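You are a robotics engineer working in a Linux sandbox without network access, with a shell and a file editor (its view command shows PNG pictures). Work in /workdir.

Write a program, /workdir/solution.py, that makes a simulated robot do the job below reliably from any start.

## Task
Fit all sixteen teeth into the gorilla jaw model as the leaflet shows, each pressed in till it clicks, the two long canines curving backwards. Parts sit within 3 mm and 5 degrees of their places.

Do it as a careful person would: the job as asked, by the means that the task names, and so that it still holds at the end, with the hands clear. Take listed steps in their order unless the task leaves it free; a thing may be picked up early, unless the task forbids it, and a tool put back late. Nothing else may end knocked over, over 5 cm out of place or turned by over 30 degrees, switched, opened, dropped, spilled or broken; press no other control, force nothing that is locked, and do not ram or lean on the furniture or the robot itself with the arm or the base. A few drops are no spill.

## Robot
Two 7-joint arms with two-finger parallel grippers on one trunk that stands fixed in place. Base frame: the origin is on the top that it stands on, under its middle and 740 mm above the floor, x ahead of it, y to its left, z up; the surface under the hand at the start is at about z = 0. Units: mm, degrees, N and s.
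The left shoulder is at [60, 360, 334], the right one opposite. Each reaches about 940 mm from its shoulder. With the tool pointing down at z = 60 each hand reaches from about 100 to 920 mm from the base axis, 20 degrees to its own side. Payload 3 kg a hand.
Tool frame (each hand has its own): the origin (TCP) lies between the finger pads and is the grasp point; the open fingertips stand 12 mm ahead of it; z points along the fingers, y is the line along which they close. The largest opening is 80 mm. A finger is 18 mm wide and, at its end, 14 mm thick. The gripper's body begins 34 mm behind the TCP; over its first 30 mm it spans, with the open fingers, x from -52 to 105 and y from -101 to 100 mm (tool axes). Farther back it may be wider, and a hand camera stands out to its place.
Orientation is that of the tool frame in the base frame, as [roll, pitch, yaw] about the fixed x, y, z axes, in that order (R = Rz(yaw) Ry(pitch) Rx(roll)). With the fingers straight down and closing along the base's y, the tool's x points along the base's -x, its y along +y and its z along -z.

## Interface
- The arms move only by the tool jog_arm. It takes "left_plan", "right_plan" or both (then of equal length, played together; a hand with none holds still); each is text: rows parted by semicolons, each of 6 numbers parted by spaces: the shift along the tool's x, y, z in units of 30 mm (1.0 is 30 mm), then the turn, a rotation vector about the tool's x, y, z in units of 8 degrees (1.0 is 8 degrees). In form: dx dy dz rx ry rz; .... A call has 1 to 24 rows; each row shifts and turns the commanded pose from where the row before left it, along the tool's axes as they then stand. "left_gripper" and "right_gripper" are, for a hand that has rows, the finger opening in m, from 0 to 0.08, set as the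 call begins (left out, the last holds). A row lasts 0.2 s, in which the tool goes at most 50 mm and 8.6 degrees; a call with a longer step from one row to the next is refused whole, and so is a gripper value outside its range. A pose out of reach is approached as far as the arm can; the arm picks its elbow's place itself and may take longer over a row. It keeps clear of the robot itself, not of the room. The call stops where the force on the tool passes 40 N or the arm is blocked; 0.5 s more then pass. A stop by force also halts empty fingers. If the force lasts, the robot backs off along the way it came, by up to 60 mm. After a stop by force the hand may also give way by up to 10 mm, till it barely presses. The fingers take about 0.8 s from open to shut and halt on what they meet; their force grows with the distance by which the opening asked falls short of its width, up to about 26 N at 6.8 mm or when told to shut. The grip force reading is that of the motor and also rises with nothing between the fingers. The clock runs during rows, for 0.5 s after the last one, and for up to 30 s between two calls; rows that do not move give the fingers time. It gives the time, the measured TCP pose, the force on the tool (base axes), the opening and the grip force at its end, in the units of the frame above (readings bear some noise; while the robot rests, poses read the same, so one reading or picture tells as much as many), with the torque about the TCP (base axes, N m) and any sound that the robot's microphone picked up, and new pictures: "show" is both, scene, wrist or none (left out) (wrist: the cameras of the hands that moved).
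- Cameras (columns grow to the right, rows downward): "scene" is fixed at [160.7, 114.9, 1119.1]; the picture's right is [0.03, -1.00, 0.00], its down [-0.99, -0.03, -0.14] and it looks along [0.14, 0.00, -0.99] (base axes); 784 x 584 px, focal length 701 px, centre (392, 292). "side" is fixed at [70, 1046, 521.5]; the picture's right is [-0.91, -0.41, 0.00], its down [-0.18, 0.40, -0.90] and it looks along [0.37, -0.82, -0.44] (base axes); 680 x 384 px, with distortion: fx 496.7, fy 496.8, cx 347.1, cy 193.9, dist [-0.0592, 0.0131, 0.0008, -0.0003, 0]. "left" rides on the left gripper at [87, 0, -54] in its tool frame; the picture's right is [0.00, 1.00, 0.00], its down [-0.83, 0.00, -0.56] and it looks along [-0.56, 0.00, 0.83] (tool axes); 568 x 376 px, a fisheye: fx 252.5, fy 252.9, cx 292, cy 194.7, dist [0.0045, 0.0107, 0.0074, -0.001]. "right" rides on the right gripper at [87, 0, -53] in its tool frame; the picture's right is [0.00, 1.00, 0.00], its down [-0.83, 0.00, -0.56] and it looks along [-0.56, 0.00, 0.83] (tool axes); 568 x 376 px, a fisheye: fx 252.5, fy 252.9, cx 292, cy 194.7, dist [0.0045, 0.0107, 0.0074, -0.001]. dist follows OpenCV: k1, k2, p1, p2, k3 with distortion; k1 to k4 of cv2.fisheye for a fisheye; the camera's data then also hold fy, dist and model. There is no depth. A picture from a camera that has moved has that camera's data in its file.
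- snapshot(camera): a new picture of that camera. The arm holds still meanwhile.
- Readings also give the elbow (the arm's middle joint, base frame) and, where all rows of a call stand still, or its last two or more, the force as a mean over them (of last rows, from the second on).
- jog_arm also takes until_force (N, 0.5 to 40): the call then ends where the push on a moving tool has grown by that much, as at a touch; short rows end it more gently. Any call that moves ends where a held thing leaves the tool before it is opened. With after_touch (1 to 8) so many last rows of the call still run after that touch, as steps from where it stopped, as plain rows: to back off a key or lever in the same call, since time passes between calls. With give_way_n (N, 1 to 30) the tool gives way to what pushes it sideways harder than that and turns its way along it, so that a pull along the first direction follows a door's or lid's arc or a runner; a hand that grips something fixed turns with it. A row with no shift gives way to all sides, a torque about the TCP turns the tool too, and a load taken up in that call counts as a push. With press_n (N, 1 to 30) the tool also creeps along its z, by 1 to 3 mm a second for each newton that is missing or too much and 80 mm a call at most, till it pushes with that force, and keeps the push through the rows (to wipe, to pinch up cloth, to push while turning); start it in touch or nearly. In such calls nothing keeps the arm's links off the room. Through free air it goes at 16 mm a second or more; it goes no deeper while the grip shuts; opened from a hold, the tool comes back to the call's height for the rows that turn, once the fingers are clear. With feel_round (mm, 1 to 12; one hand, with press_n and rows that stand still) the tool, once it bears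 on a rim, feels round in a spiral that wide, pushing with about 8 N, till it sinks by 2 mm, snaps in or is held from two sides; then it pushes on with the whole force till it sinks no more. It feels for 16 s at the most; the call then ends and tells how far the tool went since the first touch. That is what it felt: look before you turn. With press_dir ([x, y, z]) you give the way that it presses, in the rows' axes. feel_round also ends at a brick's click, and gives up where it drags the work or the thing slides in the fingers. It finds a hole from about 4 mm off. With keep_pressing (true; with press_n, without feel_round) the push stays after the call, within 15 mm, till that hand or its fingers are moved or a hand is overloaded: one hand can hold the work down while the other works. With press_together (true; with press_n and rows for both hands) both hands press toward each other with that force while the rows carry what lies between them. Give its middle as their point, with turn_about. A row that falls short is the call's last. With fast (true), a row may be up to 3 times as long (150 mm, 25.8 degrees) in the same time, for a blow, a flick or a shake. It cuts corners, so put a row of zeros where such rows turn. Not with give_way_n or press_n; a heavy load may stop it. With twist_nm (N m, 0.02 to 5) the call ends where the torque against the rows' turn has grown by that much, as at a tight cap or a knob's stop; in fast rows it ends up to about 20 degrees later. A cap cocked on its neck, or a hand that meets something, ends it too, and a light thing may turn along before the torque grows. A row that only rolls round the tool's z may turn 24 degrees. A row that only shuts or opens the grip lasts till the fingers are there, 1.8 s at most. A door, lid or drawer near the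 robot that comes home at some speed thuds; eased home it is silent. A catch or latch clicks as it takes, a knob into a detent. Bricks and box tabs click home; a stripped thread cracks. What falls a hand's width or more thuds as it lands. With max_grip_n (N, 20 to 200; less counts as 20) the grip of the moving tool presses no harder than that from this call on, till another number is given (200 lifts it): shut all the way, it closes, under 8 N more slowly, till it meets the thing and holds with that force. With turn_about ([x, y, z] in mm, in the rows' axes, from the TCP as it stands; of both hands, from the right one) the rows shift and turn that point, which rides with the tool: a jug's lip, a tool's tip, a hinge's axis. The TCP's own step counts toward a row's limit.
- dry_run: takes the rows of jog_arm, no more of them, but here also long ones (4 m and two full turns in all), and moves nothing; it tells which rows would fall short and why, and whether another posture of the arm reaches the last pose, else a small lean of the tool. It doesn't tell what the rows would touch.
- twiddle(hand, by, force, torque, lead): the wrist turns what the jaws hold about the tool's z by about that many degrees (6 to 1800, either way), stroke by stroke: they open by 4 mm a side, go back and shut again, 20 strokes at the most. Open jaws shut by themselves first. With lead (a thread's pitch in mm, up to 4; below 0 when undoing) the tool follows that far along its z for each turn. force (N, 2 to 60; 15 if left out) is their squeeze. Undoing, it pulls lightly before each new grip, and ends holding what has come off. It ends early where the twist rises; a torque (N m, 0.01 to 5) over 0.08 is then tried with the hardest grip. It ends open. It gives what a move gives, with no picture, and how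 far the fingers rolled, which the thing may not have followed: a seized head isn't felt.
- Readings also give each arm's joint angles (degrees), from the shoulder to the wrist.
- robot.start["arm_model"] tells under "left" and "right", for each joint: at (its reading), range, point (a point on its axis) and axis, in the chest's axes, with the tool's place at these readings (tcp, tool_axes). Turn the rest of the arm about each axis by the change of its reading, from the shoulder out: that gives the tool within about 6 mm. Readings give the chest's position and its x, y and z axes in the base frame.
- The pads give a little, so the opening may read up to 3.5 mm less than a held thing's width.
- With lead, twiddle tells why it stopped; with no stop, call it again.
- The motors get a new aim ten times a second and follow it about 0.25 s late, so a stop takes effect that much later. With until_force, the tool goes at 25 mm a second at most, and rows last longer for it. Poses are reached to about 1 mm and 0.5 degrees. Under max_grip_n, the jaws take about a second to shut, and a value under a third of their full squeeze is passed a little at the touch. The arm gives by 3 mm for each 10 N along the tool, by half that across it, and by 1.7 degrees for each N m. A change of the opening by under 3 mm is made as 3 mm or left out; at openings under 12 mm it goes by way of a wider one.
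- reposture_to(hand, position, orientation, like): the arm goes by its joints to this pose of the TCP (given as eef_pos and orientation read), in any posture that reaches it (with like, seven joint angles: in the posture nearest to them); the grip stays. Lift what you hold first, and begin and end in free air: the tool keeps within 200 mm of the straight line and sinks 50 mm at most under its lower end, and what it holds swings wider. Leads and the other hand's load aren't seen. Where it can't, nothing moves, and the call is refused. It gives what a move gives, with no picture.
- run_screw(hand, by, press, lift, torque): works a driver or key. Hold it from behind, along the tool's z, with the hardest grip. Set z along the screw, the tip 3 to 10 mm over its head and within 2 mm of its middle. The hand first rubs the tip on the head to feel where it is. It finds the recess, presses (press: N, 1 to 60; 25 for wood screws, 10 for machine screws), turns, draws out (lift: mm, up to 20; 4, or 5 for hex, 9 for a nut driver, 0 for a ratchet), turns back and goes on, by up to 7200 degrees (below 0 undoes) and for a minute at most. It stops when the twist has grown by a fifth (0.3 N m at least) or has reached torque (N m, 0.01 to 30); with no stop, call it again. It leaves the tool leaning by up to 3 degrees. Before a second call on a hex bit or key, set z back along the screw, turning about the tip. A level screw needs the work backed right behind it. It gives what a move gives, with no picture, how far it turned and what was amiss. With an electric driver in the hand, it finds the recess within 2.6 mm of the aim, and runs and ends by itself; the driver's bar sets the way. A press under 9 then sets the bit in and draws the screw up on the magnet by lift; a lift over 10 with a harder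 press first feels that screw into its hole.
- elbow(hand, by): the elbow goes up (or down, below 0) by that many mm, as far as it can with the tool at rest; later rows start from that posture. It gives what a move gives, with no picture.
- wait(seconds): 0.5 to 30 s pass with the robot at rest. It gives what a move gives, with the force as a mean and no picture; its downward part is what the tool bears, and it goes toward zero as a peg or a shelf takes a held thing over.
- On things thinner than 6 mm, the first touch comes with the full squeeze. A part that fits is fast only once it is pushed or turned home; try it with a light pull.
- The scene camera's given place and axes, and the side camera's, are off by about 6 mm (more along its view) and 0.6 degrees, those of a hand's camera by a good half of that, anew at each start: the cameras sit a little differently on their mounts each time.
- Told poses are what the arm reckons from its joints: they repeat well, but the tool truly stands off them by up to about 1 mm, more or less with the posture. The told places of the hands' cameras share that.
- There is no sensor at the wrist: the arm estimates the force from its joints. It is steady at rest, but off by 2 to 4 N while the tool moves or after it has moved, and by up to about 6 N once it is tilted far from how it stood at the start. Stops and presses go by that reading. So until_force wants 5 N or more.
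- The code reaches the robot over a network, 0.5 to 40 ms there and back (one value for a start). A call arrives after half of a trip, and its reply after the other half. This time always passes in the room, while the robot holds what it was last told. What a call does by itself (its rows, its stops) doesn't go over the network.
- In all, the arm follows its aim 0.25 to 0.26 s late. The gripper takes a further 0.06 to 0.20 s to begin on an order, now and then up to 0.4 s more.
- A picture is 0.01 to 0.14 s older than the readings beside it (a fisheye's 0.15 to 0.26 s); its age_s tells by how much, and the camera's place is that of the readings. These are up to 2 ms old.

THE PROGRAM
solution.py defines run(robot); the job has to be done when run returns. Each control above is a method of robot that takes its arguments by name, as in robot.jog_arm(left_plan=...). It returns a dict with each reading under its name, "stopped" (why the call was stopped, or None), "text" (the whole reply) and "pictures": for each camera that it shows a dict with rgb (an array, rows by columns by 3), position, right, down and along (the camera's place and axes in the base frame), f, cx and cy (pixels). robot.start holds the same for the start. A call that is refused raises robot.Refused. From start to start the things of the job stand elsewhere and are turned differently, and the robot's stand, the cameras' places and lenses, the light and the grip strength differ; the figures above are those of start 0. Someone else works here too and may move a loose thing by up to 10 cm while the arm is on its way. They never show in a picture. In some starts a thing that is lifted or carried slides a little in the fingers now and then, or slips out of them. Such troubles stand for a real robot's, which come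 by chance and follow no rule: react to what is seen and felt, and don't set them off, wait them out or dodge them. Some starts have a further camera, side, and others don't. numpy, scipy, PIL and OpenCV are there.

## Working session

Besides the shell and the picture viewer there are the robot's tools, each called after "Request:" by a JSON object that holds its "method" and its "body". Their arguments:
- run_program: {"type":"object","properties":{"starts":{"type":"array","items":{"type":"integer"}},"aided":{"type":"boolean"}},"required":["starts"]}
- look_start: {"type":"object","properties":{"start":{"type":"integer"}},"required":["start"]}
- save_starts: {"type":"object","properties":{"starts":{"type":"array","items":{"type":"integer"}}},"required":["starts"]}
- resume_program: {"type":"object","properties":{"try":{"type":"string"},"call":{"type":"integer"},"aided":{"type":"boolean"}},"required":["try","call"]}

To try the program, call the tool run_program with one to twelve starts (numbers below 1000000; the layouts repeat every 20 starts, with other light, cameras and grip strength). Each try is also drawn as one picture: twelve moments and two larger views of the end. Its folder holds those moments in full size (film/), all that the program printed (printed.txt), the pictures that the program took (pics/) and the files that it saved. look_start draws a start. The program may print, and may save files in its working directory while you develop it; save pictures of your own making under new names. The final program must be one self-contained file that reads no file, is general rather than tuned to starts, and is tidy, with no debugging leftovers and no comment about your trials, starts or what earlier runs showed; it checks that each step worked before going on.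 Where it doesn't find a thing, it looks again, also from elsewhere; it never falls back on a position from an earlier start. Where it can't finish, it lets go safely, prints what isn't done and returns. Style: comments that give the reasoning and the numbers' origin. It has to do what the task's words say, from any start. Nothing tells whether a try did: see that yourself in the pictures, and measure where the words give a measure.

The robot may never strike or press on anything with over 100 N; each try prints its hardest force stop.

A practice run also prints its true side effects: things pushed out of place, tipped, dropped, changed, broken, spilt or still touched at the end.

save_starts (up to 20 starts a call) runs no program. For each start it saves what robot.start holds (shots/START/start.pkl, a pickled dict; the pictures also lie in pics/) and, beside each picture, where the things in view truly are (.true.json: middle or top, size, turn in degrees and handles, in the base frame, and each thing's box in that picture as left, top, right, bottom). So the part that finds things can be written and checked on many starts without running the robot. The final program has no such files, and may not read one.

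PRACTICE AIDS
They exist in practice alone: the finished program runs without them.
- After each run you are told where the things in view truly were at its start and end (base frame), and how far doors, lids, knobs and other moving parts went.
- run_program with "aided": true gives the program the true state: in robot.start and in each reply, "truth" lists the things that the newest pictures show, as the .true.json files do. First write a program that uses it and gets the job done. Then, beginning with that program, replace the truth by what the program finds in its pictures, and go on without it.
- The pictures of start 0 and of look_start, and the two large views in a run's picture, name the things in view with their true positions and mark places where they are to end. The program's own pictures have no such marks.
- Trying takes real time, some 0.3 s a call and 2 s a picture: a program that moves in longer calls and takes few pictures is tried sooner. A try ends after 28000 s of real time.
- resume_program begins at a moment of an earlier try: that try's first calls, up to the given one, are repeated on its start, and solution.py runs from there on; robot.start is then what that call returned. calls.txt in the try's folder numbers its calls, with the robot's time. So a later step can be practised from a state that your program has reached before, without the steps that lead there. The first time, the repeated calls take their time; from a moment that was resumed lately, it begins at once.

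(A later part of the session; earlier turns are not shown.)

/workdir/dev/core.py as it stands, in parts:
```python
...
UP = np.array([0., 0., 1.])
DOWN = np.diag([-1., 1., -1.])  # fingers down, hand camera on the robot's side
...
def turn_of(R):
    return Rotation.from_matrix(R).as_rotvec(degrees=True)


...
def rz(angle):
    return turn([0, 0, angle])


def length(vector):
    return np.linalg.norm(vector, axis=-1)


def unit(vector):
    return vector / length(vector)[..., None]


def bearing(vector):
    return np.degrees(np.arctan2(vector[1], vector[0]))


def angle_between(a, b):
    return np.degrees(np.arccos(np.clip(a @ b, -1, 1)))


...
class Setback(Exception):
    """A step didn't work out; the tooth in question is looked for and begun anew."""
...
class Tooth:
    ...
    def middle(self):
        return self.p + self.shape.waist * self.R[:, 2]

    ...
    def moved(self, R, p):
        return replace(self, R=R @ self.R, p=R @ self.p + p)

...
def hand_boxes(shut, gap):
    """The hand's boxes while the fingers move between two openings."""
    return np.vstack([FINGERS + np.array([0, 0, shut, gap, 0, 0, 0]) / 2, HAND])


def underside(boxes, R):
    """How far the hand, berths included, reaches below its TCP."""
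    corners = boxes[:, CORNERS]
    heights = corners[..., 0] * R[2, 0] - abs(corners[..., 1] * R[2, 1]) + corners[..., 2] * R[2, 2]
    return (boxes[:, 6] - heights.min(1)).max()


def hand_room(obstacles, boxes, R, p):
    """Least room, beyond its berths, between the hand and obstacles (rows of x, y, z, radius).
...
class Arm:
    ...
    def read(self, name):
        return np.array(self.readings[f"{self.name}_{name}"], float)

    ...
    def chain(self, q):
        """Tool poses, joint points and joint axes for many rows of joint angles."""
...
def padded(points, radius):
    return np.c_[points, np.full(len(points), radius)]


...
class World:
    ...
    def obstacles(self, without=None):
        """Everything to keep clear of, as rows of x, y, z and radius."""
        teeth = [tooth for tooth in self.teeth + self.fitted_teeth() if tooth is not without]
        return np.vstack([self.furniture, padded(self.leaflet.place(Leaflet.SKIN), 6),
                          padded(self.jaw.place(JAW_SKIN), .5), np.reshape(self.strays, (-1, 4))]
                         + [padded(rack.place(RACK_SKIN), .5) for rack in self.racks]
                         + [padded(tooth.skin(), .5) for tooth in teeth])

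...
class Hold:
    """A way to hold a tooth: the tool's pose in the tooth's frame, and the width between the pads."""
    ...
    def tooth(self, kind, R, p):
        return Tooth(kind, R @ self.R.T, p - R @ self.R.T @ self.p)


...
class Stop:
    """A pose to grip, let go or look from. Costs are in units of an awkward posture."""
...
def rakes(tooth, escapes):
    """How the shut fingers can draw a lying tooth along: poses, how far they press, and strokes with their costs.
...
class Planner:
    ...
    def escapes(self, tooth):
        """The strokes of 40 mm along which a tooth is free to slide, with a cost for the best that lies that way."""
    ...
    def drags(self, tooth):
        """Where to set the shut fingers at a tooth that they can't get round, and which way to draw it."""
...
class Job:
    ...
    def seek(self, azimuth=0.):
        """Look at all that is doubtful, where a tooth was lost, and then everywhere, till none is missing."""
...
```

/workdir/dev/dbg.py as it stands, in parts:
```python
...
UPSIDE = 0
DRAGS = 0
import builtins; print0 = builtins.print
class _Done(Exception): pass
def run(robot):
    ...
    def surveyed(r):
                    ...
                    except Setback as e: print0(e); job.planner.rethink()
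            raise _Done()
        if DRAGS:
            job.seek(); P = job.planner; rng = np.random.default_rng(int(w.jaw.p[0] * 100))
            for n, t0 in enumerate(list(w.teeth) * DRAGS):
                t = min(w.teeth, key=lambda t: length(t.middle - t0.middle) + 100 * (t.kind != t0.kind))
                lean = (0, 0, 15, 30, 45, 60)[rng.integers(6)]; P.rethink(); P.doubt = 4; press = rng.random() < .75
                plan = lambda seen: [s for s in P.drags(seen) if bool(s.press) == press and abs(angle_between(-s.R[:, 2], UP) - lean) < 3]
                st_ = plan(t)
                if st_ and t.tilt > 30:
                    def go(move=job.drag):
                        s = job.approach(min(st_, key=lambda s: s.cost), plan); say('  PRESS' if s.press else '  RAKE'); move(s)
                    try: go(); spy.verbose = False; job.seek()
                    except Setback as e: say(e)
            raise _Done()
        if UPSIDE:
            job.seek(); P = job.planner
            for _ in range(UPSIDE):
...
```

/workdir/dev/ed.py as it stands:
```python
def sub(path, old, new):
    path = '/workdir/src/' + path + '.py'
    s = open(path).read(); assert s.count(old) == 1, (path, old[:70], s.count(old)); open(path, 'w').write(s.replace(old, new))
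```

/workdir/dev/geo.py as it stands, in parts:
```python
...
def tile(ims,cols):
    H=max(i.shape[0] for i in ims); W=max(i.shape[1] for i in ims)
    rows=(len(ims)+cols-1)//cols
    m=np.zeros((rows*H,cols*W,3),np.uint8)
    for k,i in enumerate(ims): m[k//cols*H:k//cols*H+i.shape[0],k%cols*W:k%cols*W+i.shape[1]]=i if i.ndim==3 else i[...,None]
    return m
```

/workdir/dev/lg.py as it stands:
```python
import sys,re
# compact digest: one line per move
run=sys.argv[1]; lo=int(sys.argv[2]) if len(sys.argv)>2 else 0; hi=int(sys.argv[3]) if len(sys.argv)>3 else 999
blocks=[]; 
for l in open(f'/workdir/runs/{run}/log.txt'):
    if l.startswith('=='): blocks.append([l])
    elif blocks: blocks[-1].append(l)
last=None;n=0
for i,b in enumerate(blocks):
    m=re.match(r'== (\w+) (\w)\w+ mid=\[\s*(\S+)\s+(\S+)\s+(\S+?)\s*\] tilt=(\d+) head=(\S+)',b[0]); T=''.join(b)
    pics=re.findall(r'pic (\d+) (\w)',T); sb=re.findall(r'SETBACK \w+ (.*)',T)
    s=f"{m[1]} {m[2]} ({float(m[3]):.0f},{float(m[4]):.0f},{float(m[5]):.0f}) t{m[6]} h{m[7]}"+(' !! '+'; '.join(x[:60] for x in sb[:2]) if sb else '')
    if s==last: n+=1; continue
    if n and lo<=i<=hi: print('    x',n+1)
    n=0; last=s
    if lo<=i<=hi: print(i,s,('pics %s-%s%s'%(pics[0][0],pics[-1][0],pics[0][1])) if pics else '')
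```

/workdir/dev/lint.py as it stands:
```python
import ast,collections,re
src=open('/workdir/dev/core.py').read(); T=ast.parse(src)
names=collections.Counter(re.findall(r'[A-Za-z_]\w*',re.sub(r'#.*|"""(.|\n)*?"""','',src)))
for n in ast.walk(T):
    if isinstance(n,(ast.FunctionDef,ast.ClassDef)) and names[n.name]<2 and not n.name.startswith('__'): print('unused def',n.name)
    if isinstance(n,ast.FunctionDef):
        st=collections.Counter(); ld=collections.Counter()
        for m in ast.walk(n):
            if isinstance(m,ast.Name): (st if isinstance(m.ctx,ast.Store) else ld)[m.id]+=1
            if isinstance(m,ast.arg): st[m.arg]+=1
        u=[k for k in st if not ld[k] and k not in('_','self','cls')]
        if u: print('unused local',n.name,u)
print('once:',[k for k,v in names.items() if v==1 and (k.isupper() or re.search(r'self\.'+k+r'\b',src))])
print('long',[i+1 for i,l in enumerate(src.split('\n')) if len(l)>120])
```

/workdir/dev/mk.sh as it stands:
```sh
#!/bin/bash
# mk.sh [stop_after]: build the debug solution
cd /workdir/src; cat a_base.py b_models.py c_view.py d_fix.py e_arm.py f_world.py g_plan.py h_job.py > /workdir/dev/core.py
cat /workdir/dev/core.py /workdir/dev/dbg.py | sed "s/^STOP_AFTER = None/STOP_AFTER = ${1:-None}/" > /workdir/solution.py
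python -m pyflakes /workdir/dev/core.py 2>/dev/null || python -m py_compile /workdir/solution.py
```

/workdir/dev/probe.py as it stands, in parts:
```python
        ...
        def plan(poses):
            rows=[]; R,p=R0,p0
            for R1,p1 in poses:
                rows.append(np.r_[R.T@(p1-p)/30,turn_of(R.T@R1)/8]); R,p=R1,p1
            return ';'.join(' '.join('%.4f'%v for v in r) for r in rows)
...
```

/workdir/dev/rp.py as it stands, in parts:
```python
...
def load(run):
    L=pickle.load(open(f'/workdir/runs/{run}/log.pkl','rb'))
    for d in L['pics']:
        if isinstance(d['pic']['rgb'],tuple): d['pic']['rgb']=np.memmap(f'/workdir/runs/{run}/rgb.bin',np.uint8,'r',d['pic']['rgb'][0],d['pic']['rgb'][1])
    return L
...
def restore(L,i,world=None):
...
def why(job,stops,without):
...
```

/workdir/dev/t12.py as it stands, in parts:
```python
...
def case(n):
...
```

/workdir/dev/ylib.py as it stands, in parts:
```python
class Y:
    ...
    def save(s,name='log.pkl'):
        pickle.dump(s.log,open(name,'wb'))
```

```bash
cd /workdir && python dev/lg.py 034_start83 67 200 | cut -c1-150 | tail -32; python dev/t31.py 033 | grep -v "034_start64" | uniq -w 60 | cut -c1-150 | head -90; python dev/rp.py 034_start83 87,88 2 1.25
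```

```text
67 drag i (323,387,8) t86 h82 pics 143-144l
68 drag i (323,386,8) t86 h83 pics 145-146l
    x 2
70 drag i (323,386,8) t87 h83 pics 149-150l
71 drag i (323,386,8) t86 h83 pics 151-152l
    x 3
74 drag i (323,386,8) t86 h82 pics 157-158l
75 drag i (323,386,8) t86 h83 pics 159-160l
76 drag i (323,387,8) t86 h83 pics 161-162l
    x 2
78 drag i (323,386,8) t86 h83 pics 165-166l
    x 2
80 drag i (323,387,8) t86 h83 pics 169-170l
    x 2
82 drag i (323,386,8) t86 h83 pics 173-174l
    x 2
84 drag i (323,387,8) t86 h82 pics 177-178l
85 drag i (323,386,8) t86 h83 pics 179-180l
    x 2
87 drag i (323,387,8) t87 h82 pics 183-184l
88 drag i (323,386,8) t86 h82 pics 185-186l
89 stand_up c (303,-162,11) t96 h-78 pics 187-188l
90 fit c (429,-93,35) t0 h0 pics 189-190r
91 drag c (343,432,12) t96 h91 pics 191-192l
92 stand_up c (317,470,12) t96 h88 pics 193-194l
93 fit c (429,-93,34) t0 h0 pics 195-197r
94 shift i (324,386,7) t86 h83 !! from close by, there is no room to take the incisor pics 198-198l
95 shift i (323,387,8) t85 h83 pics 199-201l
96 stand_up i (560,510,8) t85 h83 pics 202-203l
97 fit i (424,-43,34) t0 h0 pics 204-206r
033_start13 P m lean 30 Fz  2.0 along 0.8 way.x -1.0 hand 11 tooth 22 endF [-2.6 -1.8  2.5] caught
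033_start13 R p lean  0 Fz  0.3 along 0.9 way.x -0.7 hand 38 tooth 16 endF [-0.6 -2.   0.6] 
033_start13 P i lean 45 Fz  3.3 along 0.3 way.x -1.0 hand 26 tooth 23 endF [0.6 1.4 9.5] caught
033_start13 P i lean 45 Fz  2.7 along 0.1 way.x -1.0 hand 38 tooth 38 endF [ 0.5 -2.1  2.4] 
033_start13 P p lean 15 Fz  2.0 along 0.7 way.x -0.7 hand 40 tooth 28 endF [ 0.2 -0.4 -0.1] 
033_start13 R c lean 45 Fz  1.0 along 0.8 way.x -1.0 hand 40 tooth 35 endF [-3.9 -1.5 -1.3] 
033_start18 P m lean 15 Fz  6.1 along 0.2 way.x -1.0 hand 40 tooth 23 endF [-1.   0.8  0.7] 
033_start18 R p lean 15 Fz  1.9 along 0.7 way.x -0.9 hand 41 tooth 14 endF [-0.2  1.8  0.7] 
033_start18 P m lean 30 Fz  2.0 along 0.5 way.x -0.9 hand 41 tooth 29 endF [ 0.2 -0.6  5.6] 
033_start18 R c lean 60 Fz  3.7 along 0.4 way.x -1.0 hand 40 tooth 27 endF [ 3.4 -3.3  2.1] 
033_start18 P m lean 45 Fz  6.5 along 0.7 way.x -1.0 hand 40 tooth  4 endF [-1.3  1.3  2.1] 
033_start3 P m lean  0 Fz  5.8 along 1.0 way.x -0.1 hand  8 tooth  4 endF [ 0.8 -0.7 -0.2] caught
033_start3 P p lean  0 Fz  8.3 along 1.0 way.x  0.9 hand 37 tooth 32 endF [ 3.5 -7.5 10.7] 
033_start3 P m lean  0 Fz  4.1 along 0.9 way.x  1.0 hand 38 tooth  5 endF [-0.8  0.3 -1.1] 
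033_start3 P m lean  0 Fz  7.0 along 0.9 way.x  0.3 hand 27 tooth 12 endF [-1.3 -1.1  2.3] STOP 40
033_start3 R i lean  0 Fz  0.5 along 1.0 way.x -0.8 hand 40 tooth  8 endF [ 1.4  1.1 -1.5] 
033_start3 P i lean  0 Fz  6.2 along 0.9 way.x  0.7 hand 40 tooth  1 endF [ 0.2 -0.7  0.6] 
033_start8 P p lean 30 Fz  5.3 along 0.7 way.x -1.0 hand 39 tooth 12 endF [-1.6 -0.1 -0.5] 
033_start8 P i lean  0 Fz  6.5 along 1.0 way.x -0.1 hand 17 tooth  5 endF [-0.8  0.3  1. ] caught
033_start8 P c lean  0 Fz  5.5 along 1.0 way.x -0.5 hand 38 tooth 30 endF [-4.5  1.8  7.1] 
033_start8 R m lean 30 Fz  1.7 along 0.2 way.x -1.0 hand 39 tooth 34 endF [-4.5 -1.3  3.7] 
033_start8 R m lean 30 Fz  1.3 along 0.8 way.x -1.0 hand 39 tooth 34 endF [ 0.  -2.8  5. ] 
033_start8 R i lean 30 Fz  0.6 along 0.3 way.x -1.0 hand 28 tooth 25 endF [ 0.2 -0.4  0.3] caught
033_start8 P p lean  0 Fz  8.4 along 1.0 way.x  1.0 hand 38 tooth 32 endF [6.4 0.7 9.4] 
033_start8 P i lean 30 Fz  0.5 along 0.6 way.x -1.0 hand 39 tooth 42 endF [-2.7 -1.2  0.2] 
034_start50  m lean  0 Fz  1.2 along 0.6 way.x -0.7 hand 39 tooth 11 endF [0.2 0.6 1.7] 
034_start50  i lean  0 Fz  3.0 along 1.0 way.x -0.3 hand 20 tooth 16 endF [0.  1.  2.4] STOP 40
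034_start59  i lean 30 Fz 12.1 along 0.4 way.x -1.0 hand 40 tooth 14 endF [-0.8 -1.1 -0.1] 
034_start73  i lean 45 Fz  1.4 along 0.4 way.x -1.0 hand 41 tooth  2 endF [ 0.8 -1.6 -2.6] 
034_start73  i lean 45 Fz  1.5 along 0.2 way.x -1.0 hand 40 tooth  3 endF [ 0.8 -1.4 -2. ] 
034_start73  i lean 45 Fz  0.3 along 0.2 way.x -1.0 hand 40 tooth 14 endF [-0.8 -1.3 -2.4] 
034_start73  i lean 30 Fz -2.1 along 0.1 way.x -1.0 hand 39 tooth 33 endF [ 0.7 -4.1  3.2] 
034_start73  c lean 45 Fz  1.4 along 0.6 way.x -0.9 hand 40 tooth 25 endF [-0.4  0.3  0.3] 
034_start76  i lean 60 Fz  4.2 along 0.2 way.x -1.0 hand 41 tooth 12 endF [-1.5 -0.6 -0.1] 
034_start76  i lean 60 Fz  0.7 along 0.1 way.x -1.0 hand 42 tooth 15 endF [-1.6 -0.7  3. ] 
034_start83  i lean 30 Fz  0.6 along 0.9 way.x -0.7 hand 40 tooth  0 endF [ 3.  -0.9  0.7] 
034_start83  i lean 30 Fz  0.9 along 0.9 way.x -0.7 hand 40 tooth  0 endF [ 2.  -0.1  1.5] 
034_start83  i lean 30 Fz -0.3 along 0.9 way.x -0.7 hand 40 tooth  0 endF [ 2.9 -1.5  0.2] 
034_start83  i lean 30 Fz -0.2 along 0.9 way.x -0.7 hand 40 tooth  0 endF [ 2.6 -0.7  0.2] 
034_start83  i lean 30 Fz  0.7 along 0.9 way.x -0.7 hand 40 tooth  0 endF [ 1.9 -0.3  1.4] 
034_start83  i lean 30 Fz -0.1 along 0.9 way.x -0.7 hand 40 tooth  0 endF [ 2.  -1.2  1. ] 
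034_start83  i lean 30 Fz  0.2 along 0.9 way.x -0.7 hand 40 tooth  0 endF [1.5 0.  0.3] 
034_start83  i lean 30 Fz -0.7 along 0.9 way.x -0.7 hand 40 tooth  0 endF [ 1.5 -1.   0.2] 
034_start83  i lean 30 Fz  1.3 along 0.9 way.x -0.7 hand 40 tooth  0 endF [ 2.5 -1.7  0.2] 
034_start83  i lean 30 Fz -0.6 along 0.9 way.x -0.7 hand 41 tooth  0 endF [ 1.6 -0.4 -0.3] 
034_start83  i lean 30 Fz -0.4 along 0.9 way.x -0.7 hand 39 tooth  1 endF [ 2.8 -2.1 -0.3] 
034_start83  i lean 30 Fz -1.4 along 0.9 way.x -0.7 hand 41 tooth  0 endF [ 1.3 -1.8 -0.9] 
034_start83  i lean 30 Fz  0.8 along 0.9 way.x -0.7 hand 39 tooth  0 endF [ 3.  -0.3  0.5] 
034_start83  i lean 30 Fz  0.9 along 0.9 way.x -0.7 hand 40 tooth  0 endF [ 2.3 -0.9 -0.1] 
034_start83  i lean 30 Fz  1.1 along 0.9 way.x -0.7 hand 40 tooth  0 endF [ 4.7 -0.3  0.9] 
034_start83  i lean 30 Fz  0.1 along 0.9 way.x -0.7 hand 40 tooth  0 endF [ 2.6 -1.4 -1.1] 
034_start83  i lean 30 Fz  1.6 along 0.9 way.x -0.7 hand 40 tooth  0 endF [ 1.1 -1.6 -0.9] 
034_start83  i lean 30 Fz  1.0 along 0.9 way.x -0.7 hand 40 tooth  0 endF [ 2.6 -0.4 -0.7] 
034_start83  i lean 30 Fz  0.4 along 0.9 way.x -0.7 hand 39 tooth  0 endF [ 2.8 -0.3  0.5] 
034_start83  i lean 30 Fz  0.8 along 0.9 way.x -0.7 hand 40 tooth  0 endF [ 1.4 -1.5  1. ] 
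034_start83  i lean 30 Fz  0.4 along 0.9 way.x -0.7 hand 40 tooth  0 endF [ 2.6 -1.2  0. ] 
034_start83  i lean 30 Fz -0.1 along 0.9 way.x -0.7 hand 41 tooth  0 endF [ 3.2 -1.  -0.2] 
034_start83  i lean 30 Fz  0.3 along 0.9 way.x -0.7 hand 40 tooth  0 endF [ 1.5 -1.3 -0.6] 
034_start83  i lean 30 Fz -0.4 along 0.9 way.x -0.7 hand 41 tooth  1 endF [ 1.4 -1.3  0.1] 
034_start83  i lean 30 Fz -1.3 along 0.9 way.x -0.7 hand 40 tooth  0 endF [ 1.5 -0.6 -1. ] 
034_start83  i lean 30 Fz -1.0 along 0.9 way.x -0.7 hand 40 tooth  0 endF [ 2.6  0.7 -0.1] 
034_start83  i lean 30 Fz -0.3 along 0.9 way.x -0.7 hand 40 tooth  0 endF [ 2.2 -0.5  0.6] 
034_start83  i lean 30 Fz -0.4 along 0.9 way.x -0.7 hand 40 tooth  0 endF [ 2.9  0.2 -0.7] 
034_start83  i lean 30 Fz  0.1 along 0.9 way.x -0.7 hand 40 tooth  0 endF [ 3.3 -0.9 -0.1] 
034_start83  i lean 30 Fz  0.4 along 0.9 way.x -0.7 hand 41 tooth  0 endF [ 2.4 -0.2 -0.7] 
034_start83  i lean 30 Fz  0.4 along 0.9 way.x -0.7 hand 40 tooth  0 endF [ 2.6 -0.4  0. ] 
034_start83  i lean 30 Fz -0.6 along 0.9 way.x -0.7 hand 40 tooth  0 endF [1.1 0.4 0.1] 
034_start83  i lean 30 Fz  1.1 along 0.9 way.x -0.7 hand 41 tooth  0 endF [ 2.9  0.1 -0.6] 
034_start83  i lean 30 Fz  0.8 along 0.9 way.x -0.7 hand 40 tooth  0 endF [ 2.7 -0.5  0.7] 
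034_start83  i lean 30 Fz  0.4 along 0.9 way.x -0.7 hand 40 tooth  0 endF [ 2.3  0.1 -1.5] 
034_start83  i lean 30 Fz  2.0 along 0.9 way.x -0.7 hand 40 tooth  0 endF [ 2.5  0.4 -0.7] 
034_start83  i lean 30 Fz  1.1 along 0.9 way.x -0.7 hand 39 tooth  0 endF [3.2 0.9 0.5] 
034_start83  i lean 30 Fz -1.0 along 0.9 way.x -0.7 hand 40 tooth  0 endF [4.2 0.1 0.7] 
034_start83  i lean 30 Fz  1.2 along 0.9 way.x -0.7 hand 40 tooth  0 endF [ 3.8 -0.3  0.8] 
034_start83  i lean 30 Fz  0.0 along 0.9 way.x -0.7 hand 40 tooth  0 endF [ 2.6 -1.4 -0.9] 
034_start83  i lean 30 Fz  0.6 along 0.9 way.x -0.7 hand 40 tooth  0 endF [2.3 1.9 0. ] 
034_start83  i lean 30 Fz -0.6 along 0.9 way.x -0.7 hand 40 tooth  0 endF [1.2 0.6 1. ] 
034_start83  i lean 30 Fz  1.3 along 0.9 way.x -0.7 hand 40 tooth  0 endF [ 2.5 -1.6  1. ] 
034_start83  i lean 30 Fz -0.4 along 0.9 way.x -0.7 hand 41 tooth  0 endF [ 1.9  0.9 -0.2] 
034_start83  i lean 30 Fz  1.5 along 0.9 way.x -0.7 hand 39 tooth  0 endF [2.7 0.2 0.7] 
034_start83  i lean 30 Fz  1.0 along 0.9 way.x -0.7 hand 40 tooth  0 endF [2.3 0.8 0.7] 
034_start83  i lean 30 Fz  0.6 along 0.9 way.x -0.7 hand 40 tooth  0 endF [2.3 0.  0.2] 
034_start83  i lean 30 Fz  1.5 along 0.9 way.x -0.7 hand 39 tooth  0 endF [ 2.1  0.8 -0.3] 
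034_start83  i lean 30 Fz  1.2 along 0.9 way.x -0.7 hand 41 tooth  0 endF [ 3.3 -0.3 -0.2] 
034_start83  i lean 30 Fz  0.9 along 0.9 way.x -0.7 hand 40 tooth  0 endF [2.7 0.5 0.5] 
034_start83  c lean 30 Fz  6.0 along 0.7 way.x -0.7 hand 40 tooth 46 endF [ 3.2  0.2 -0.2] 
034_start86  c lean  0 Fz  4.7 along 0.9 way.x  0.8 hand 38 tooth 30 endF [ 0.  -0.8  0.7] STOP 40
034_start86  c lean  0 Fz  5.4 along 1.0 way.x -0.3 hand 38 tooth 28 endF [1.8 2.2 5. ] 
034_start86  c lean  0 Fz  5.0 along 1.0 way.x  0.3 hand 39 tooth 39 endF [-4.7 -0.9  4.5] 
034_start86  c lean  0 Fz  2.3 along 0.9 way.x -1.0 hand 39 tooth 13 endF [-2.6 -1.2 -1.1] 
```

View /workdir/v/o.png

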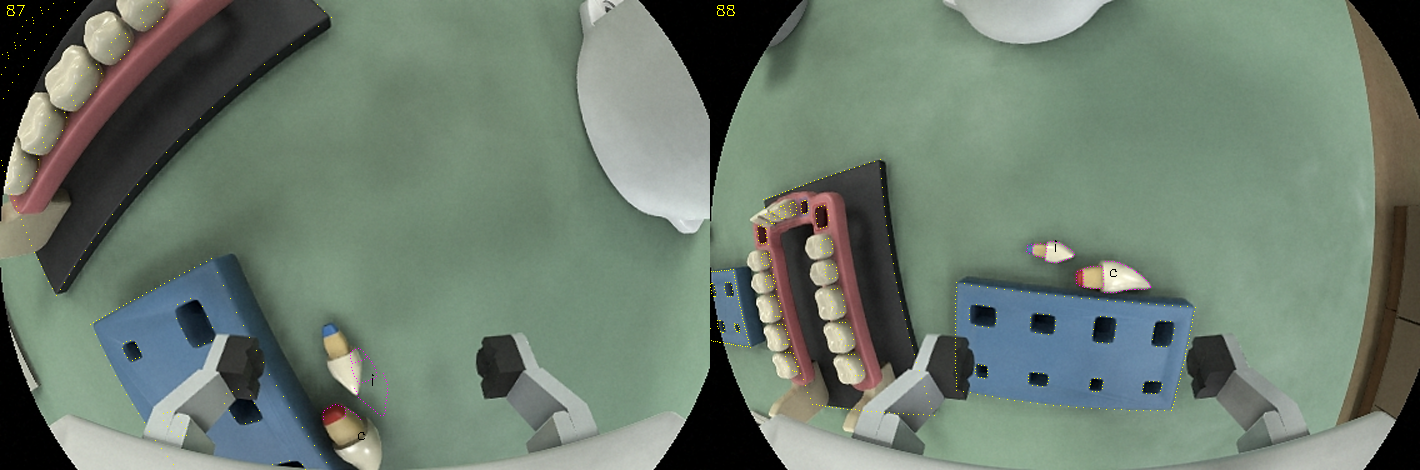

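```bash
cd /workdir && cat > /tmp/e.py <<'E'
import sys; sys.path.insert(0,'/workdir/dev')
from ed import sub
sub('g_plan', '''        ways = [(way, cost + 5 * (1 + unit(way) @ level[:, 0]) + lean / 30 + abs(aside) / 8)
                for way, cost in escapes if unit(way) @ level[:, 0] < -.6]
''', '''        inward = [(way, cost + 5 * (1 + unit(way) @ level[:, 0]) + lean / 30)
                  for way, cost in escapes if unit(way) @ level[:, 0] < -.6]
''')
sub('g_plan', '''            deepest = min(top[2] - tooth.floor - 3, p[2] - underside(shut, R) - .1)
''', '''            deepest = min(top[2] - tooth.floor - 3, p[2] - underside(shut, R) - .1)
            # A stroke that passes over 10 mm from the tooth's middle only spins it, or misses it.
            ways = [(way, cost + wide / 6) for way, cost in inward
                    if (wide := abs(unit(way) @ rz(90) @ (tooth.middle - edge))) < 10]
''')
sub('g_plan', '''        self.verdicts = {}  # of shut_in, which takes a second
''', '''        self.verdicts = {}  # of shut_in, which takes a second
        self.futile = []  # strokes that left their tooth where it was
''')
sub('g_plan', '''                clear = ((way, cost) for way, cost in sorted(ways, key=lambda pair: pair[1]) if all(
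                    hand_room(obstacles, shut, R, p + share * way) > -1 - self.daring for share in (.25, .5, .75, 1)))
                stops += [Stop(R, p, cost, Hold(R, p, 0.), 0., tooth, way=way, press=press)
                          for way, cost in itertools.islice(clear, 2)]
''', '''                clear = ((way, cost) for way, cost in sorted(ways, key=lambda pair: pair[1]) if all(
                    hand_room(obstacles, shut, R, p + share * way) > -1 - self.daring for share in (.25, .5, .75, 1)))
                shy = sum(4 * np.exp(-length(turn_of(R.T @ old.R)) / 30 - length(p - old.p) / 30) for old in self.futile)
                stops += [Stop(R, p, cost + shy, Hold(R, p, 0.), 0., tooth, way=way, press=press)
                          for way, cost in itertools.islice(clear, 2)]
''')
sub('h_job', '''        self.world.teeth.append(replace(tooth.moved(np.eye(3), stop.way / 2), trust=0.))  # to be looked at
''', '''        self.world.teeth.append(replace(tooth.moved(np.eye(3), stop.way / 2), trust=0.))
        self.seek()
        for stayed in [seen for seen in self.world.teeth if length(seen.middle - tooth.middle) < 5]:
            stayed.failures = tooth.failures
            self.planner.futile.append(stop)
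            raise Setback(f"the {tooth.kind} didn't come along")
''')
E
python /tmp/e.py && bash dev/mk.sh && python dev/lint.py
cat > dev/t35.py <<'E'
exec(open('/workdir/dev/rp.py').read().split("if __name__")[0])
# what the planner picks at a picture, and next after that is futile
for a in sys.argv[1:]:
    run,i,x,y=a.split(':'); L=load(run); job,arm,v=restore(L,int(i)); t=min(job.world.teeth,key=lambda t:length(t.middle[:2]-(float(x),float(y)))); P=job.planner
    print(run,t.kind,t.middle,'head %.0f'%bearing(t.R[:,2]))
    for k in range(3):
        t0=time.time(); S=P.drags(t); s=min(S,key=lambda s:s.cost,default=None)
        print('  n',len(S),'rakes',sum(not s.press for s in S),'%.0fs'%(time.time()-t0),s and f"{'press' if s.press else 'rake '} lean {angle_between(-s.R[:,2],UP):.0f} p {s.p} way.x {unit(s.way)@unit(s.R[:,0]*(1,1,0)):.1f} along {abs(unit(s.way)@t.R[:,2]):.1f} way {s.way} cost {s.cost:.1f}",flush=True)
        if s is None: break
        P.futile.append(s)
E
python dev/t35.py 034_start64:79:459:-195 034_start83:87:323:387 034_start73:18:468:102 034_start76:85:180:344 034_start50:18:283:247 034_start86:18:492:-30
```

```text
once: ['INTER_LINEAR', 'MORPH_OPEN', 'DIST_L2', 'TM_CCORR']
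long [1529]
034_start64 incisor [ 458.7 -195.2    7. ] head -114
  n 0 rakes 0 2s None
034_start83 incisor [323.3 386.7   7.6] head 82
  n 17 rakes 8 3s rake  lean 30 p [316.1 404.2  23.2] way.x -0.7 along 0.9 way [ 10.4 -38.6   0. ] cost 11.7
  n 17 rakes 8 3s rake  lean 15 p [308.8 399.2  16.9] way.x -0.7 along 0.9 way [ 10.4 -38.6   0. ] cost 14.5
  n 17 rakes 8 3s rake  lean 15 p [309.4 403.5  16.9] way.x -0.9 along 0.9 way [ 10.4 -38.6   0. ] cost 16.6
034_start73 incisor [468.4 102.2   7.6] head 38
  n 4 rakes 0 1s press lean 45 p [471.8 105.1  28.7] way.x -1.0 along 0.4 way [-10.4  38.6   0. ] cost 15.7
  n 4 rakes 0 1s press lean 45 p [471.8 105.1  28.7] way.x -1.0 along 0.4 way [-10.4  38.6   0. ] cost 19.7
  n 4 rakes 0 1s press lean 45 p [471.8 105.1  28.7] way.x -1.0 along 0.4 way [-10.4  38.6   0. ] cost 23.7
034_start76 incisor [180.3 343.8   7.7] head -108
  n 4 rakes 0 1s press lean 60 p [182.9 337.3  27. ] way.x -1.0 along 0.2 way [ 34.6 -20.    0. ] cost 17.0
  n 4 rakes 0 1s press lean 60 p [182.9 337.3  27. ] way.x -1.0 along 0.2 way [ 34.6 -20.    0. ] cost 21.0
  n 4 rakes 0 1s press lean 60 p [182.9 337.3  27. ] way.x -1.0 along 0.2 way [ 34.6 -20.    0. ] cost 25.0
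034_start50 molar [283.1 247.2  13.7] head -86
  n 56 rakes 17 5s rake  lean 0 p [290.6 223.8  15. ] way.x -0.9 along 0.7 way [-28.3  28.3   0. ] cost 8.7
  n 58 rakes 17 5s rake  lean 15 p [285.1 276.4  25. ] way.x -1.0 along 0.9 way [ -0. -40.   0.] cost 10.1
  n 53 rakes 17 5s rake  lean 0 p [278.2 219.6  15. ] way.x -1.0 along 0.9 way [ 0. 40.  0.] cost 11.4
034_start86 canine [491.6 -30.   12.2] head 31
  n 58 rakes 0 1s press lean 0 p [491.9 -33.3  34.4] way.x 0.9 along 1.0 way [-38.6 -10.4   0. ] cost 10.1
  n 58 rakes 0 1s press lean 0 p [491.9 -33.3  34.4] way.x -0.0 along 1.0 way [-38.6 -10.4   0. ] cost 10.4
  n 58 rakes 0 1s press lean 0 p [491.9 -33.3  34.4] way.x 0.3 along 1.0 way [-38.6 -10.4   0. ] cost 11.3
```

```bash
cd /workdir && cat > /tmp/e.py <<'E'
import sys; sys.path.insert(0,'/workdir/dev')
from ed import sub
sub('g_plan', '''class Planner:
''', '''def shoves(tooth, escapes):
    """Like rakes, but pushing with a finger's back: that way round they are narrow, to follow a tooth along a wall."""
    skin, shut = padded(tooth.skin(), 1), hand_boxes(0, 0)
    for (way, cost), yaw, aside in itertools.product(escapes, (75, 90, 105, 255, 270, 285), range(-8, 9, 4)):
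        heading = rz(bearing(way))
        R, low = heading @ rz(yaw) @ DOWN, np.r_[tooth.middle[:2], tooth.floor + 15]  # the tips 3 mm off the floor
        behind = (low + heading @ (-back, aside, 0) for back in itertools.count(24, 3))
        yield R, next(p for p in behind if hand_room(skin, shut, R, p) > 0), 0., [(way, cost + 1 + abs(aside) / 4)]


class Planner:
''')
sub('g_plan', '''        for R, p, press, ways in rakes(tooth, escapes):
''', '''        for R, p, press, ways in itertools.chain(rakes(tooth, escapes), shoves(tooth, escapes)):
''')
sub('g_plan', '''                shy = sum(4 * np.exp(-length(turn_of(R.T @ old.R)) / 30 - length(p - old.p) / 30) for old in self.futile)
''', '''                shy = sum(4 * np.exp(-(length(turn_of(R.T @ old.R)) + length(p - old.p)) / 30) for old in self.futile)
''')
E
python /tmp/e.py && bash dev/mk.sh && python dev/lint.py
python dev/t35.py 034_start64:79:459:-195 034_start83:87:323:387 034_start73:18:468:102 034_start76:85:180:344 034_start50:18:283:247 034_start86:18:492:-30 034_start50:22:363:230 034_start59:18:361:92 & (python dev/t12.py 1 1 49; python dev/t12.py 5 1 25,35) > /tmp/o2; wait; cat /tmp/o2
```

```text
once: ['INTER_LINEAR', 'MORPH_OPEN', 'DIST_L2', 'TM_CCORR']
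long []
034_start64 incisor [ 458.7 -195.2    7. ] head -114
  n 32 rakes 32 4s rake  lean 0 p [ 462.7 -156.2   15. ] way.x 0.0 along 0.9 way [ -0. -40.   0.] cost 5.8
  n 32 rakes 32 4s rake  lean 0 p [ 462.7 -156.2   15. ] way.x -0.0 along 0.9 way [ -0. -40.   0.] cost 5.8
  n 32 rakes 32 4s rake  lean 0 p [ 466.7 -156.2   15. ] way.x -0.3 along 0.9 way [ -0. -40.   0.] cost 9.0
034_start83 incisor [323.3 386.7   7.6] head 82
  n 17 rakes 8 4s rake  lean 30 p [316.1 404.2  23.2] way.x -0.7 along 0.9 way [ 10.4 -38.6   0. ] cost 11.7
  n 17 rakes 8 4s rake  lean 15 p [308.8 399.2  16.9] way.x -0.7 along 0.9 way [ 10.4 -38.6   0. ] cost 14.5
  n 17 rakes 8 4s rake  lean 15 p [309.4 403.5  16.9] way.x -0.9 along 0.9 way [ 10.4 -38.6   0. ] cost 16.6
034_start73 incisor [468.4 102.2   7.6] head 38
  n 4 rakes 0 2s press lean 45 p [471.8 105.1  28.7] way.x -1.0 along 0.4 way [-10.4  38.6   0. ] cost 15.7
  n 4 rakes 0 2s press lean 45 p [471.8 105.1  28.7] way.x -1.0 along 0.4 way [-10.4  38.6   0. ] cost 19.7
  n 4 rakes 0 2s press lean 45 p [471.8 105.1  28.7] way.x -1.0 along 0.4 way [-10.4  38.6   0. ] cost 23.7
034_start76 incisor [180.3 343.8   7.7] head -108
  n 4 rakes 0 2s press lean 60 p [182.9 337.3  27. ] way.x -1.0 along 0.2 way [ 34.6 -20.    0. ] cost 17.0
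  n 4 rakes 0 2s press lean 60 p [182.9 337.3  27. ] way.x -1.0 along 0.2 way [ 34.6 -20.    0. ] cost 21.0
  n 4 rakes 0 2s press lean 60 p [182.9 337.3  27. ] way.x -1.0 along 0.2 way [ 34.6 -20.    0. ] cost 25.0
034_start50 molar [283.1 247.2  13.7] head -86
  n 56 rakes 17 7s rake  lean 0 p [290.6 223.8  15. ] way.x -0.9 along 0.7 way [-28.3  28.3   0. ] cost 8.7
  n 58 rakes 17 7s rake  lean 15 p [285.1 276.4  25. ] way.x -1.0 along 0.9 way [ -0. -40.   0.] cost 10.1
  n 53 rakes 17 7s rake  lean 0 p [278.2 219.6  15. ] way.x -1.0 along 0.9 way [ 0. 40.  0.] cost 11.4
034_start86 canine [491.6 -30.   12.2] head 31
  n 58 rakes 0 1s press lean 0 p [491.9 -33.3  34.4] way.x 0.9 along 1.0 way [-38.6 -10.4   0. ] cost 10.1
  n 58 rakes 0 1s press lean 0 p [491.9 -33.3  34.4] way.x -0.0 along 1.0 way [-38.6 -10.4   0. ] cost 10.4
  n 58 rakes 0 1s press lean 0 p [491.9 -33.3  34.4] way.x 0.3 along 1.0 way [-38.6 -10.4   0. ] cost 11.3
034_start50 incisor [363.  229.5   8.4] head -16
  n 47 rakes 14 2s rake  lean 0 p [321.  229.5  15. ] way.x 0.0 along 1.0 way [40.  0.  0.] cost 9.4
  n 47 rakes 14 2s rake  lean 0 p [333.  221.5  15. ] way.x -0.3 along 1.0 way [40.  0.  0.] cost 10.0
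  n 47 rakes 14 2s rake  lean 0 p [399.  229.5  15. ] way.x -0.0 along 1.0 way [-40.   0.   0.] cost 10.9
034_start59 incisor [361.   92.4   8.5] head 25
  n 50 rakes 0 5s press lean 30 p [360.2  86.7  28.6] way.x -1.0 along 0.4 way [ 0. 40.  0.] cost 13.7
  n 50 rakes 0 5s press lean 30 p [368.3  91.2  28.8] way.x -1.0 along 0.3 way [-28.3  28.3   0. ] cost 16.3
  n 50 rakes 0 4s press lean 30 p [357.7  86.7  29.4] way.x -1.0 along 0.4 way [ 0. 40.  0.] cost 17.3
FAIL 49 start12 premolar [396.  25.] t80 h135 [] [396.  25.] 59s
FAIL 25 start11 canine [576. 123.] t96 h105 [] [576. 123.] 44s
FAIL 35 start9 incisor [ 179. -346.] t116 h-45 [] [ 179. -346.] 16s
```

```bash
cd /workdir && cat > dev/t36.py <<'E'
import sys
A=sys.argv[1:]; ims=[]
src=open('/workdir/dev/t12.py').read().split("class Done")[0]
for a in A:
    s,n=a.split(':'); sys.argv=['x',s,'1']; exec(src); run,job,kind,t=case(int(n)); w=job.world; P=job.planner
    im=np.full((420,420,3),255.); ob=w.obstacles(t); c=t.middle
    uv=lambda p:(int(210-(p[1]-c[1])*1.5),int(210-(p[0]-c[0])*1.5))
    for o in ob[np.argsort(ob[:,2])]:
        if o[2]<130: cv2.circle(im,uv(o),max(int(o[3]*1.5),1),(min(o[2]*2.5,255),120,255-min(o[2]*2.5,255)),1)
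    for p in t.skin(): cv2.circle(im,uv(p),1,(0,0,0),-1)
    for d in (0,2.2):
        P.daring=d; E=P.escapes(t); cand=[(R,p,pr,ways) for R,p,pr,ways in itertools.chain(rakes(t,E),shoves(t,E)) if ways]
        rooms=[hand_room(ob,hand_boxes(0,0),R,p) for R,p,_,_ in cand]
        print(a,kind,t.middle,'daring',d,'escapes',[round(bearing(e[0])) for e in E],'cands',len(cand),'max room %.1f'%max(rooms,default=-99), why(job,[Stop(R,p,0,Hold(R,p,0.),0.,t) for R,p,_,_ in cand],t) if cand else '')
    ims.append(im)
geo.save('/workdir/v/o.png',geo.tile(ims,3))
E
python dev/t36.py 1:49 5:25 5:35
```

```text
1:49 premolar [396.2  24.7  11.8] daring 0 escapes [0, 15, 30, 45, 60, 75, 90, 105, 120, 135, 150, 165, 180, -165, -150, -135, -120, -105, -90, -75, -60, -45, -30, -15] cands 1600 max room 3.9 n=1600 room=9 (max 3.9) | l: ik 9 hover 9 high 9 strain 9 link 9 park 9 hand 9 | r: ik 9 hover 9 high 9 strain 9 link 9 park 9 hand 9
1:49 premolar [396.2  24.7  11.8] daring 2.2 escapes [0, 15, 30, 45, 60, 75, 90, 105, 120, 135, 150, 165, 180, -165, -150, -135, -120, -105, -90, -75, -60, -45, -30, -15] cands 1600 max room 3.9 n=1600 room=9 (max 3.9) | l: ik 9 hover 9 high 9 strain 9 link 9 park 9 hand 9 | r: ik 9 hover 9 high 9 strain 9 link 9 park 9 hand 9
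5:25 canine [575.6 122.5  12.1] daring 0 escapes [75, 90, 105, 120, 135, 150, 165, 180, -165, -150, -135, -120, -105, -90, -75, -60] cands 1049 max room -2.6 n=1049 room=0 (max -2.6)
5:25 canine [575.6 122.5  12.1] daring 2.2 escapes [75, 90, 105, 120, 135, 150, 165, 180, -165, -150, -135, -120, -105, -90, -75, -60] cands 1049 max room -2.6 n=1049 room=0 (max -2.6)
5:35 incisor [ 179.2 -346.4    8.8] daring 0 escapes [0, 15, 30, 45, 60, 75, 90, 105, -75, -60, -45, -30, -15] cands 760 max room -6.8 n=760 room=0 (max -6.8)
5:35 incisor [ 179.2 -346.4    8.8] daring 2.2 escapes [0, 15, 30, 45, 60, 75, 90, 105, -75, -60, -45, -30, -15] cands 760 max room -6.8 n=760 room=0 (max -6.8)
```

View /workdir/v/o.png

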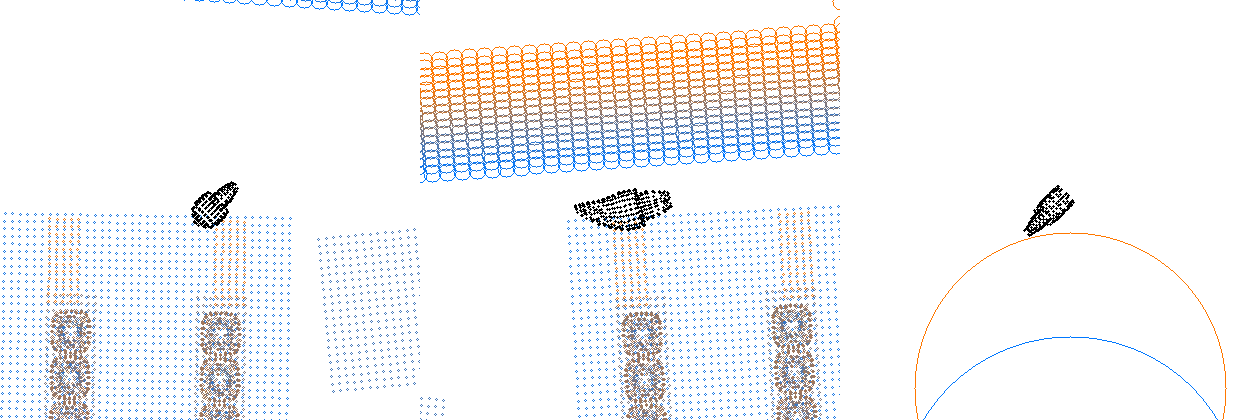

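```bash
cd /workdir && python - <<'E'
s=open('dev/dbg.py').read()
s=s.replace("DRAGS = 0\n","DRAGS = 0\nSHOVE = 0\n",1)
s=s.replace("""                st_ = plan(t)
                if st_ and t.tilt > 30:""","""                if SHOVE: plan = lambda seen: [s for s in P.drags(seen) if not s.press and abs(unit(s.way) @ unit(s.R[:, 0] * (1, 1, 0))) < .75]
                st_ = plan(t)
                if st_ and t.tilt > 30:""",1)
open('dev/dbg.py','w').write(s)
E
bash dev/mk.sh && sed -i 's/^DRAGS = 0/DRAGS = 1/; s/^SHOVE = 0/SHOVE = 1/' solution.py && grep -n "^DRAGS\|^SHOVE" solution.py
```

```text
2062:DRAGS = 1
2063:SHOVE = 1
```

Request:
{"method": "run_program", "body": {"starts": [4,6], "aided": false}}

```text
start 4: the program ran to its end; ended at 915 s after 293 calls; force stops 1, the hardest at 40 N; side effects: none; picture: runs/035_start4/film.png
truly, at the start (base frame, mm): gorilla jaw model middle [359.0, 65.0, 47.0], turned 100.0 degrees; molar tooth middle [519.0, 314.0, 11.0], turned -60.0 degrees; incisor tooth middle [360.0, 239.0, 7.0], turned 144.0 degrees; canine tooth middle [358.0, 500.0, 11.0], turned -115.0 degrees; premolar tooth middle [420.0, 216.0, 10.0], turned 171.0 degrees; molar tooth middle [302.0, 456.0, 11.0], turned -170.0 degrees; incisor tooth middle [457.0, 361.0, 9.0], turned 39.0 degrees; molar tooth middle [301.0, 324.0, 12.0], turned -48.0 degrees; premolar tooth middle [524.0, 252.0, 10.0], turned 83.0 degrees; molar tooth middle [492.0, -319.0, 11.0], turned -7.0 degrees; premolar tooth middle [326.0, -275.0, 10.0], turned -105.0 degrees; incisor tooth middle [460.0, -193.0, 7.0], turned 88.0 degrees; molar tooth middle [299.0, -97.0, 11.0], turned 84.0 degrees; premolar tooth middle [479.0, -112.0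, 10.0], turned 27.0 degrees; canine tooth middle [235.0, -194.0, 11.0], turned 130.0 degrees; molar tooth middle [231.0, -136.0, 11.0], turned 114.0 degrees
truly, at the end (base frame, mm): gorilla jaw model middle [359.0, 65.0, 47.0], turned 100.0 degrees; molar tooth middle [532.0, 340.0, 11.0], turned -53.0 degrees; incisor tooth middle [326.0, 246.0, 7.0], turned 159.0 degrees; canine tooth middle [329.0, 513.0, 11.0], turned -102.0 degrees; premolar tooth middle [453.0, 224.0, 10.0], turned -177.0 degrees; molar tooth middle [302.0, 456.0, 11.0], turned -170.0 degrees; incisor tooth middle [460.0, 384.0, 9.0], turned 94.0 degrees; molar tooth middle [301.0, 324.0, 12.0], turned -48.0 degrees; premolar tooth middle [498.0, 253.0, 10.0], turned 96.0 degrees; molar tooth middle [459.0, -317.0, 11.0], turned -17.0 degrees; premolar tooth middle [331.0, -305.0, 10.0], turned -96.0 degrees; incisor tooth middle [460.0, -193.0, 7.0], turned 88.0 degrees; molar tooth middle [279.0, -120.0, 11.0], turned 132.0 degrees; premolar tooth middle [479.0, -112.0, 10.0], turned 27.0 degrees; canine tooth middle [266.0, -185.0, 11.0], turned 137.0 degrees; molar tooth middle [204.0, -136.0, 11.0], turned 103.0 degrees
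calls 293 pics 49 fitted 0 cpu 433 MB 343

start 6: the program ran to its end; ended at 857 s after 285 calls; force stops 0; side effects: none; picture: runs/035_start6/film.png
truly, at the start (base frame, mm): gorilla jaw model middle [423.0, 90.0, 47.0], turned -90.0 degrees; molar tooth middle [322.0, 315.0, 11.0], turned 43.0 degrees; incisor tooth middle [377.0, -47.0, 7.0], turned -26.0 degrees; canine tooth middle [267.0, 525.0, 11.0], turned 93.0 degrees; premolar tooth middle [388.0, 218.0, 10.0], turned -44.0 degrees; molar tooth middle [304.0, 404.0, 12.0], turned -139.0 degrees; incisor tooth middle [495.0, 299.0, 9.0], turned 34.0 degrees; molar tooth middle [418.0, 500.0, 12.0], turned 44.0 degrees; premolar tooth middle [290.0, 229.0, 10.0], turned 119.0 degrees; molar tooth middle [481.0, -198.0, 12.0], turned 155.0 degrees; premolar tooth middle [472.0, -285.0, 10.0], turned -121.0 degrees; incisor tooth middle [529.0, -51.0, 7.0], turned 1.0 degrees; molar tooth middle [535.0, -144.0, 11.0], turned 58.0 degrees; premolar tooth middle [527.0, -220.0, 10.0], turned -4.0 degrees; canine tooth middle [495.0, -27.0, 11.0], turned 59.0 degrees; molar tooth middle [322.0, -158.0, 11.0], turned 83.0 degrees
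truly, at the end (base frame, mm): gorilla jaw model middle [423.0, 90.0, 47.0], turned -90.0 degrees; molar tooth middle [312.0, 293.0, 11.0], turned 38.0 degrees; incisor tooth middle [354.0, -50.0, 7.0], turned -36.0 degrees; canine tooth middle [267.0, 525.0, 11.0], turned 93.0 degrees; premolar tooth middle [354.0, 220.0, 10.0], turned -27.0 degrees; molar tooth middle [314.0, 383.0, 12.0], turned -121.0 degrees; incisor tooth middle [497.0, 323.0, 9.0], turned 94.0 degrees; molar tooth middle [395.0, 519.0, 12.0], turned 45.0 degrees; premolar tooth middle [269.0, 203.0, 10.0], turned 122.0 degrees; molar tooth middle [483.0, -225.0, 11.0], turned 151.0 degrees; premolar tooth middle [440.0, -302.0, 10.0], turned -130.0 degrees; incisor tooth middle [529.0, -51.0, 7.0], turned 1.0 degrees; molar tooth middle [550.0, -167.0, 11.0], turned 57.0 degrees; premolar tooth middle [540.0, -246.0, 10.0], turned -39.0 degrees; canine tooth middle [495.0, -27.0, 11.0], turned 59.0 degrees; molar tooth middle [307.0, -130.0, 11.0], turned 98.0 degrees
calls 285 pics 48 fitted 0 cpu 387 MB 346
```

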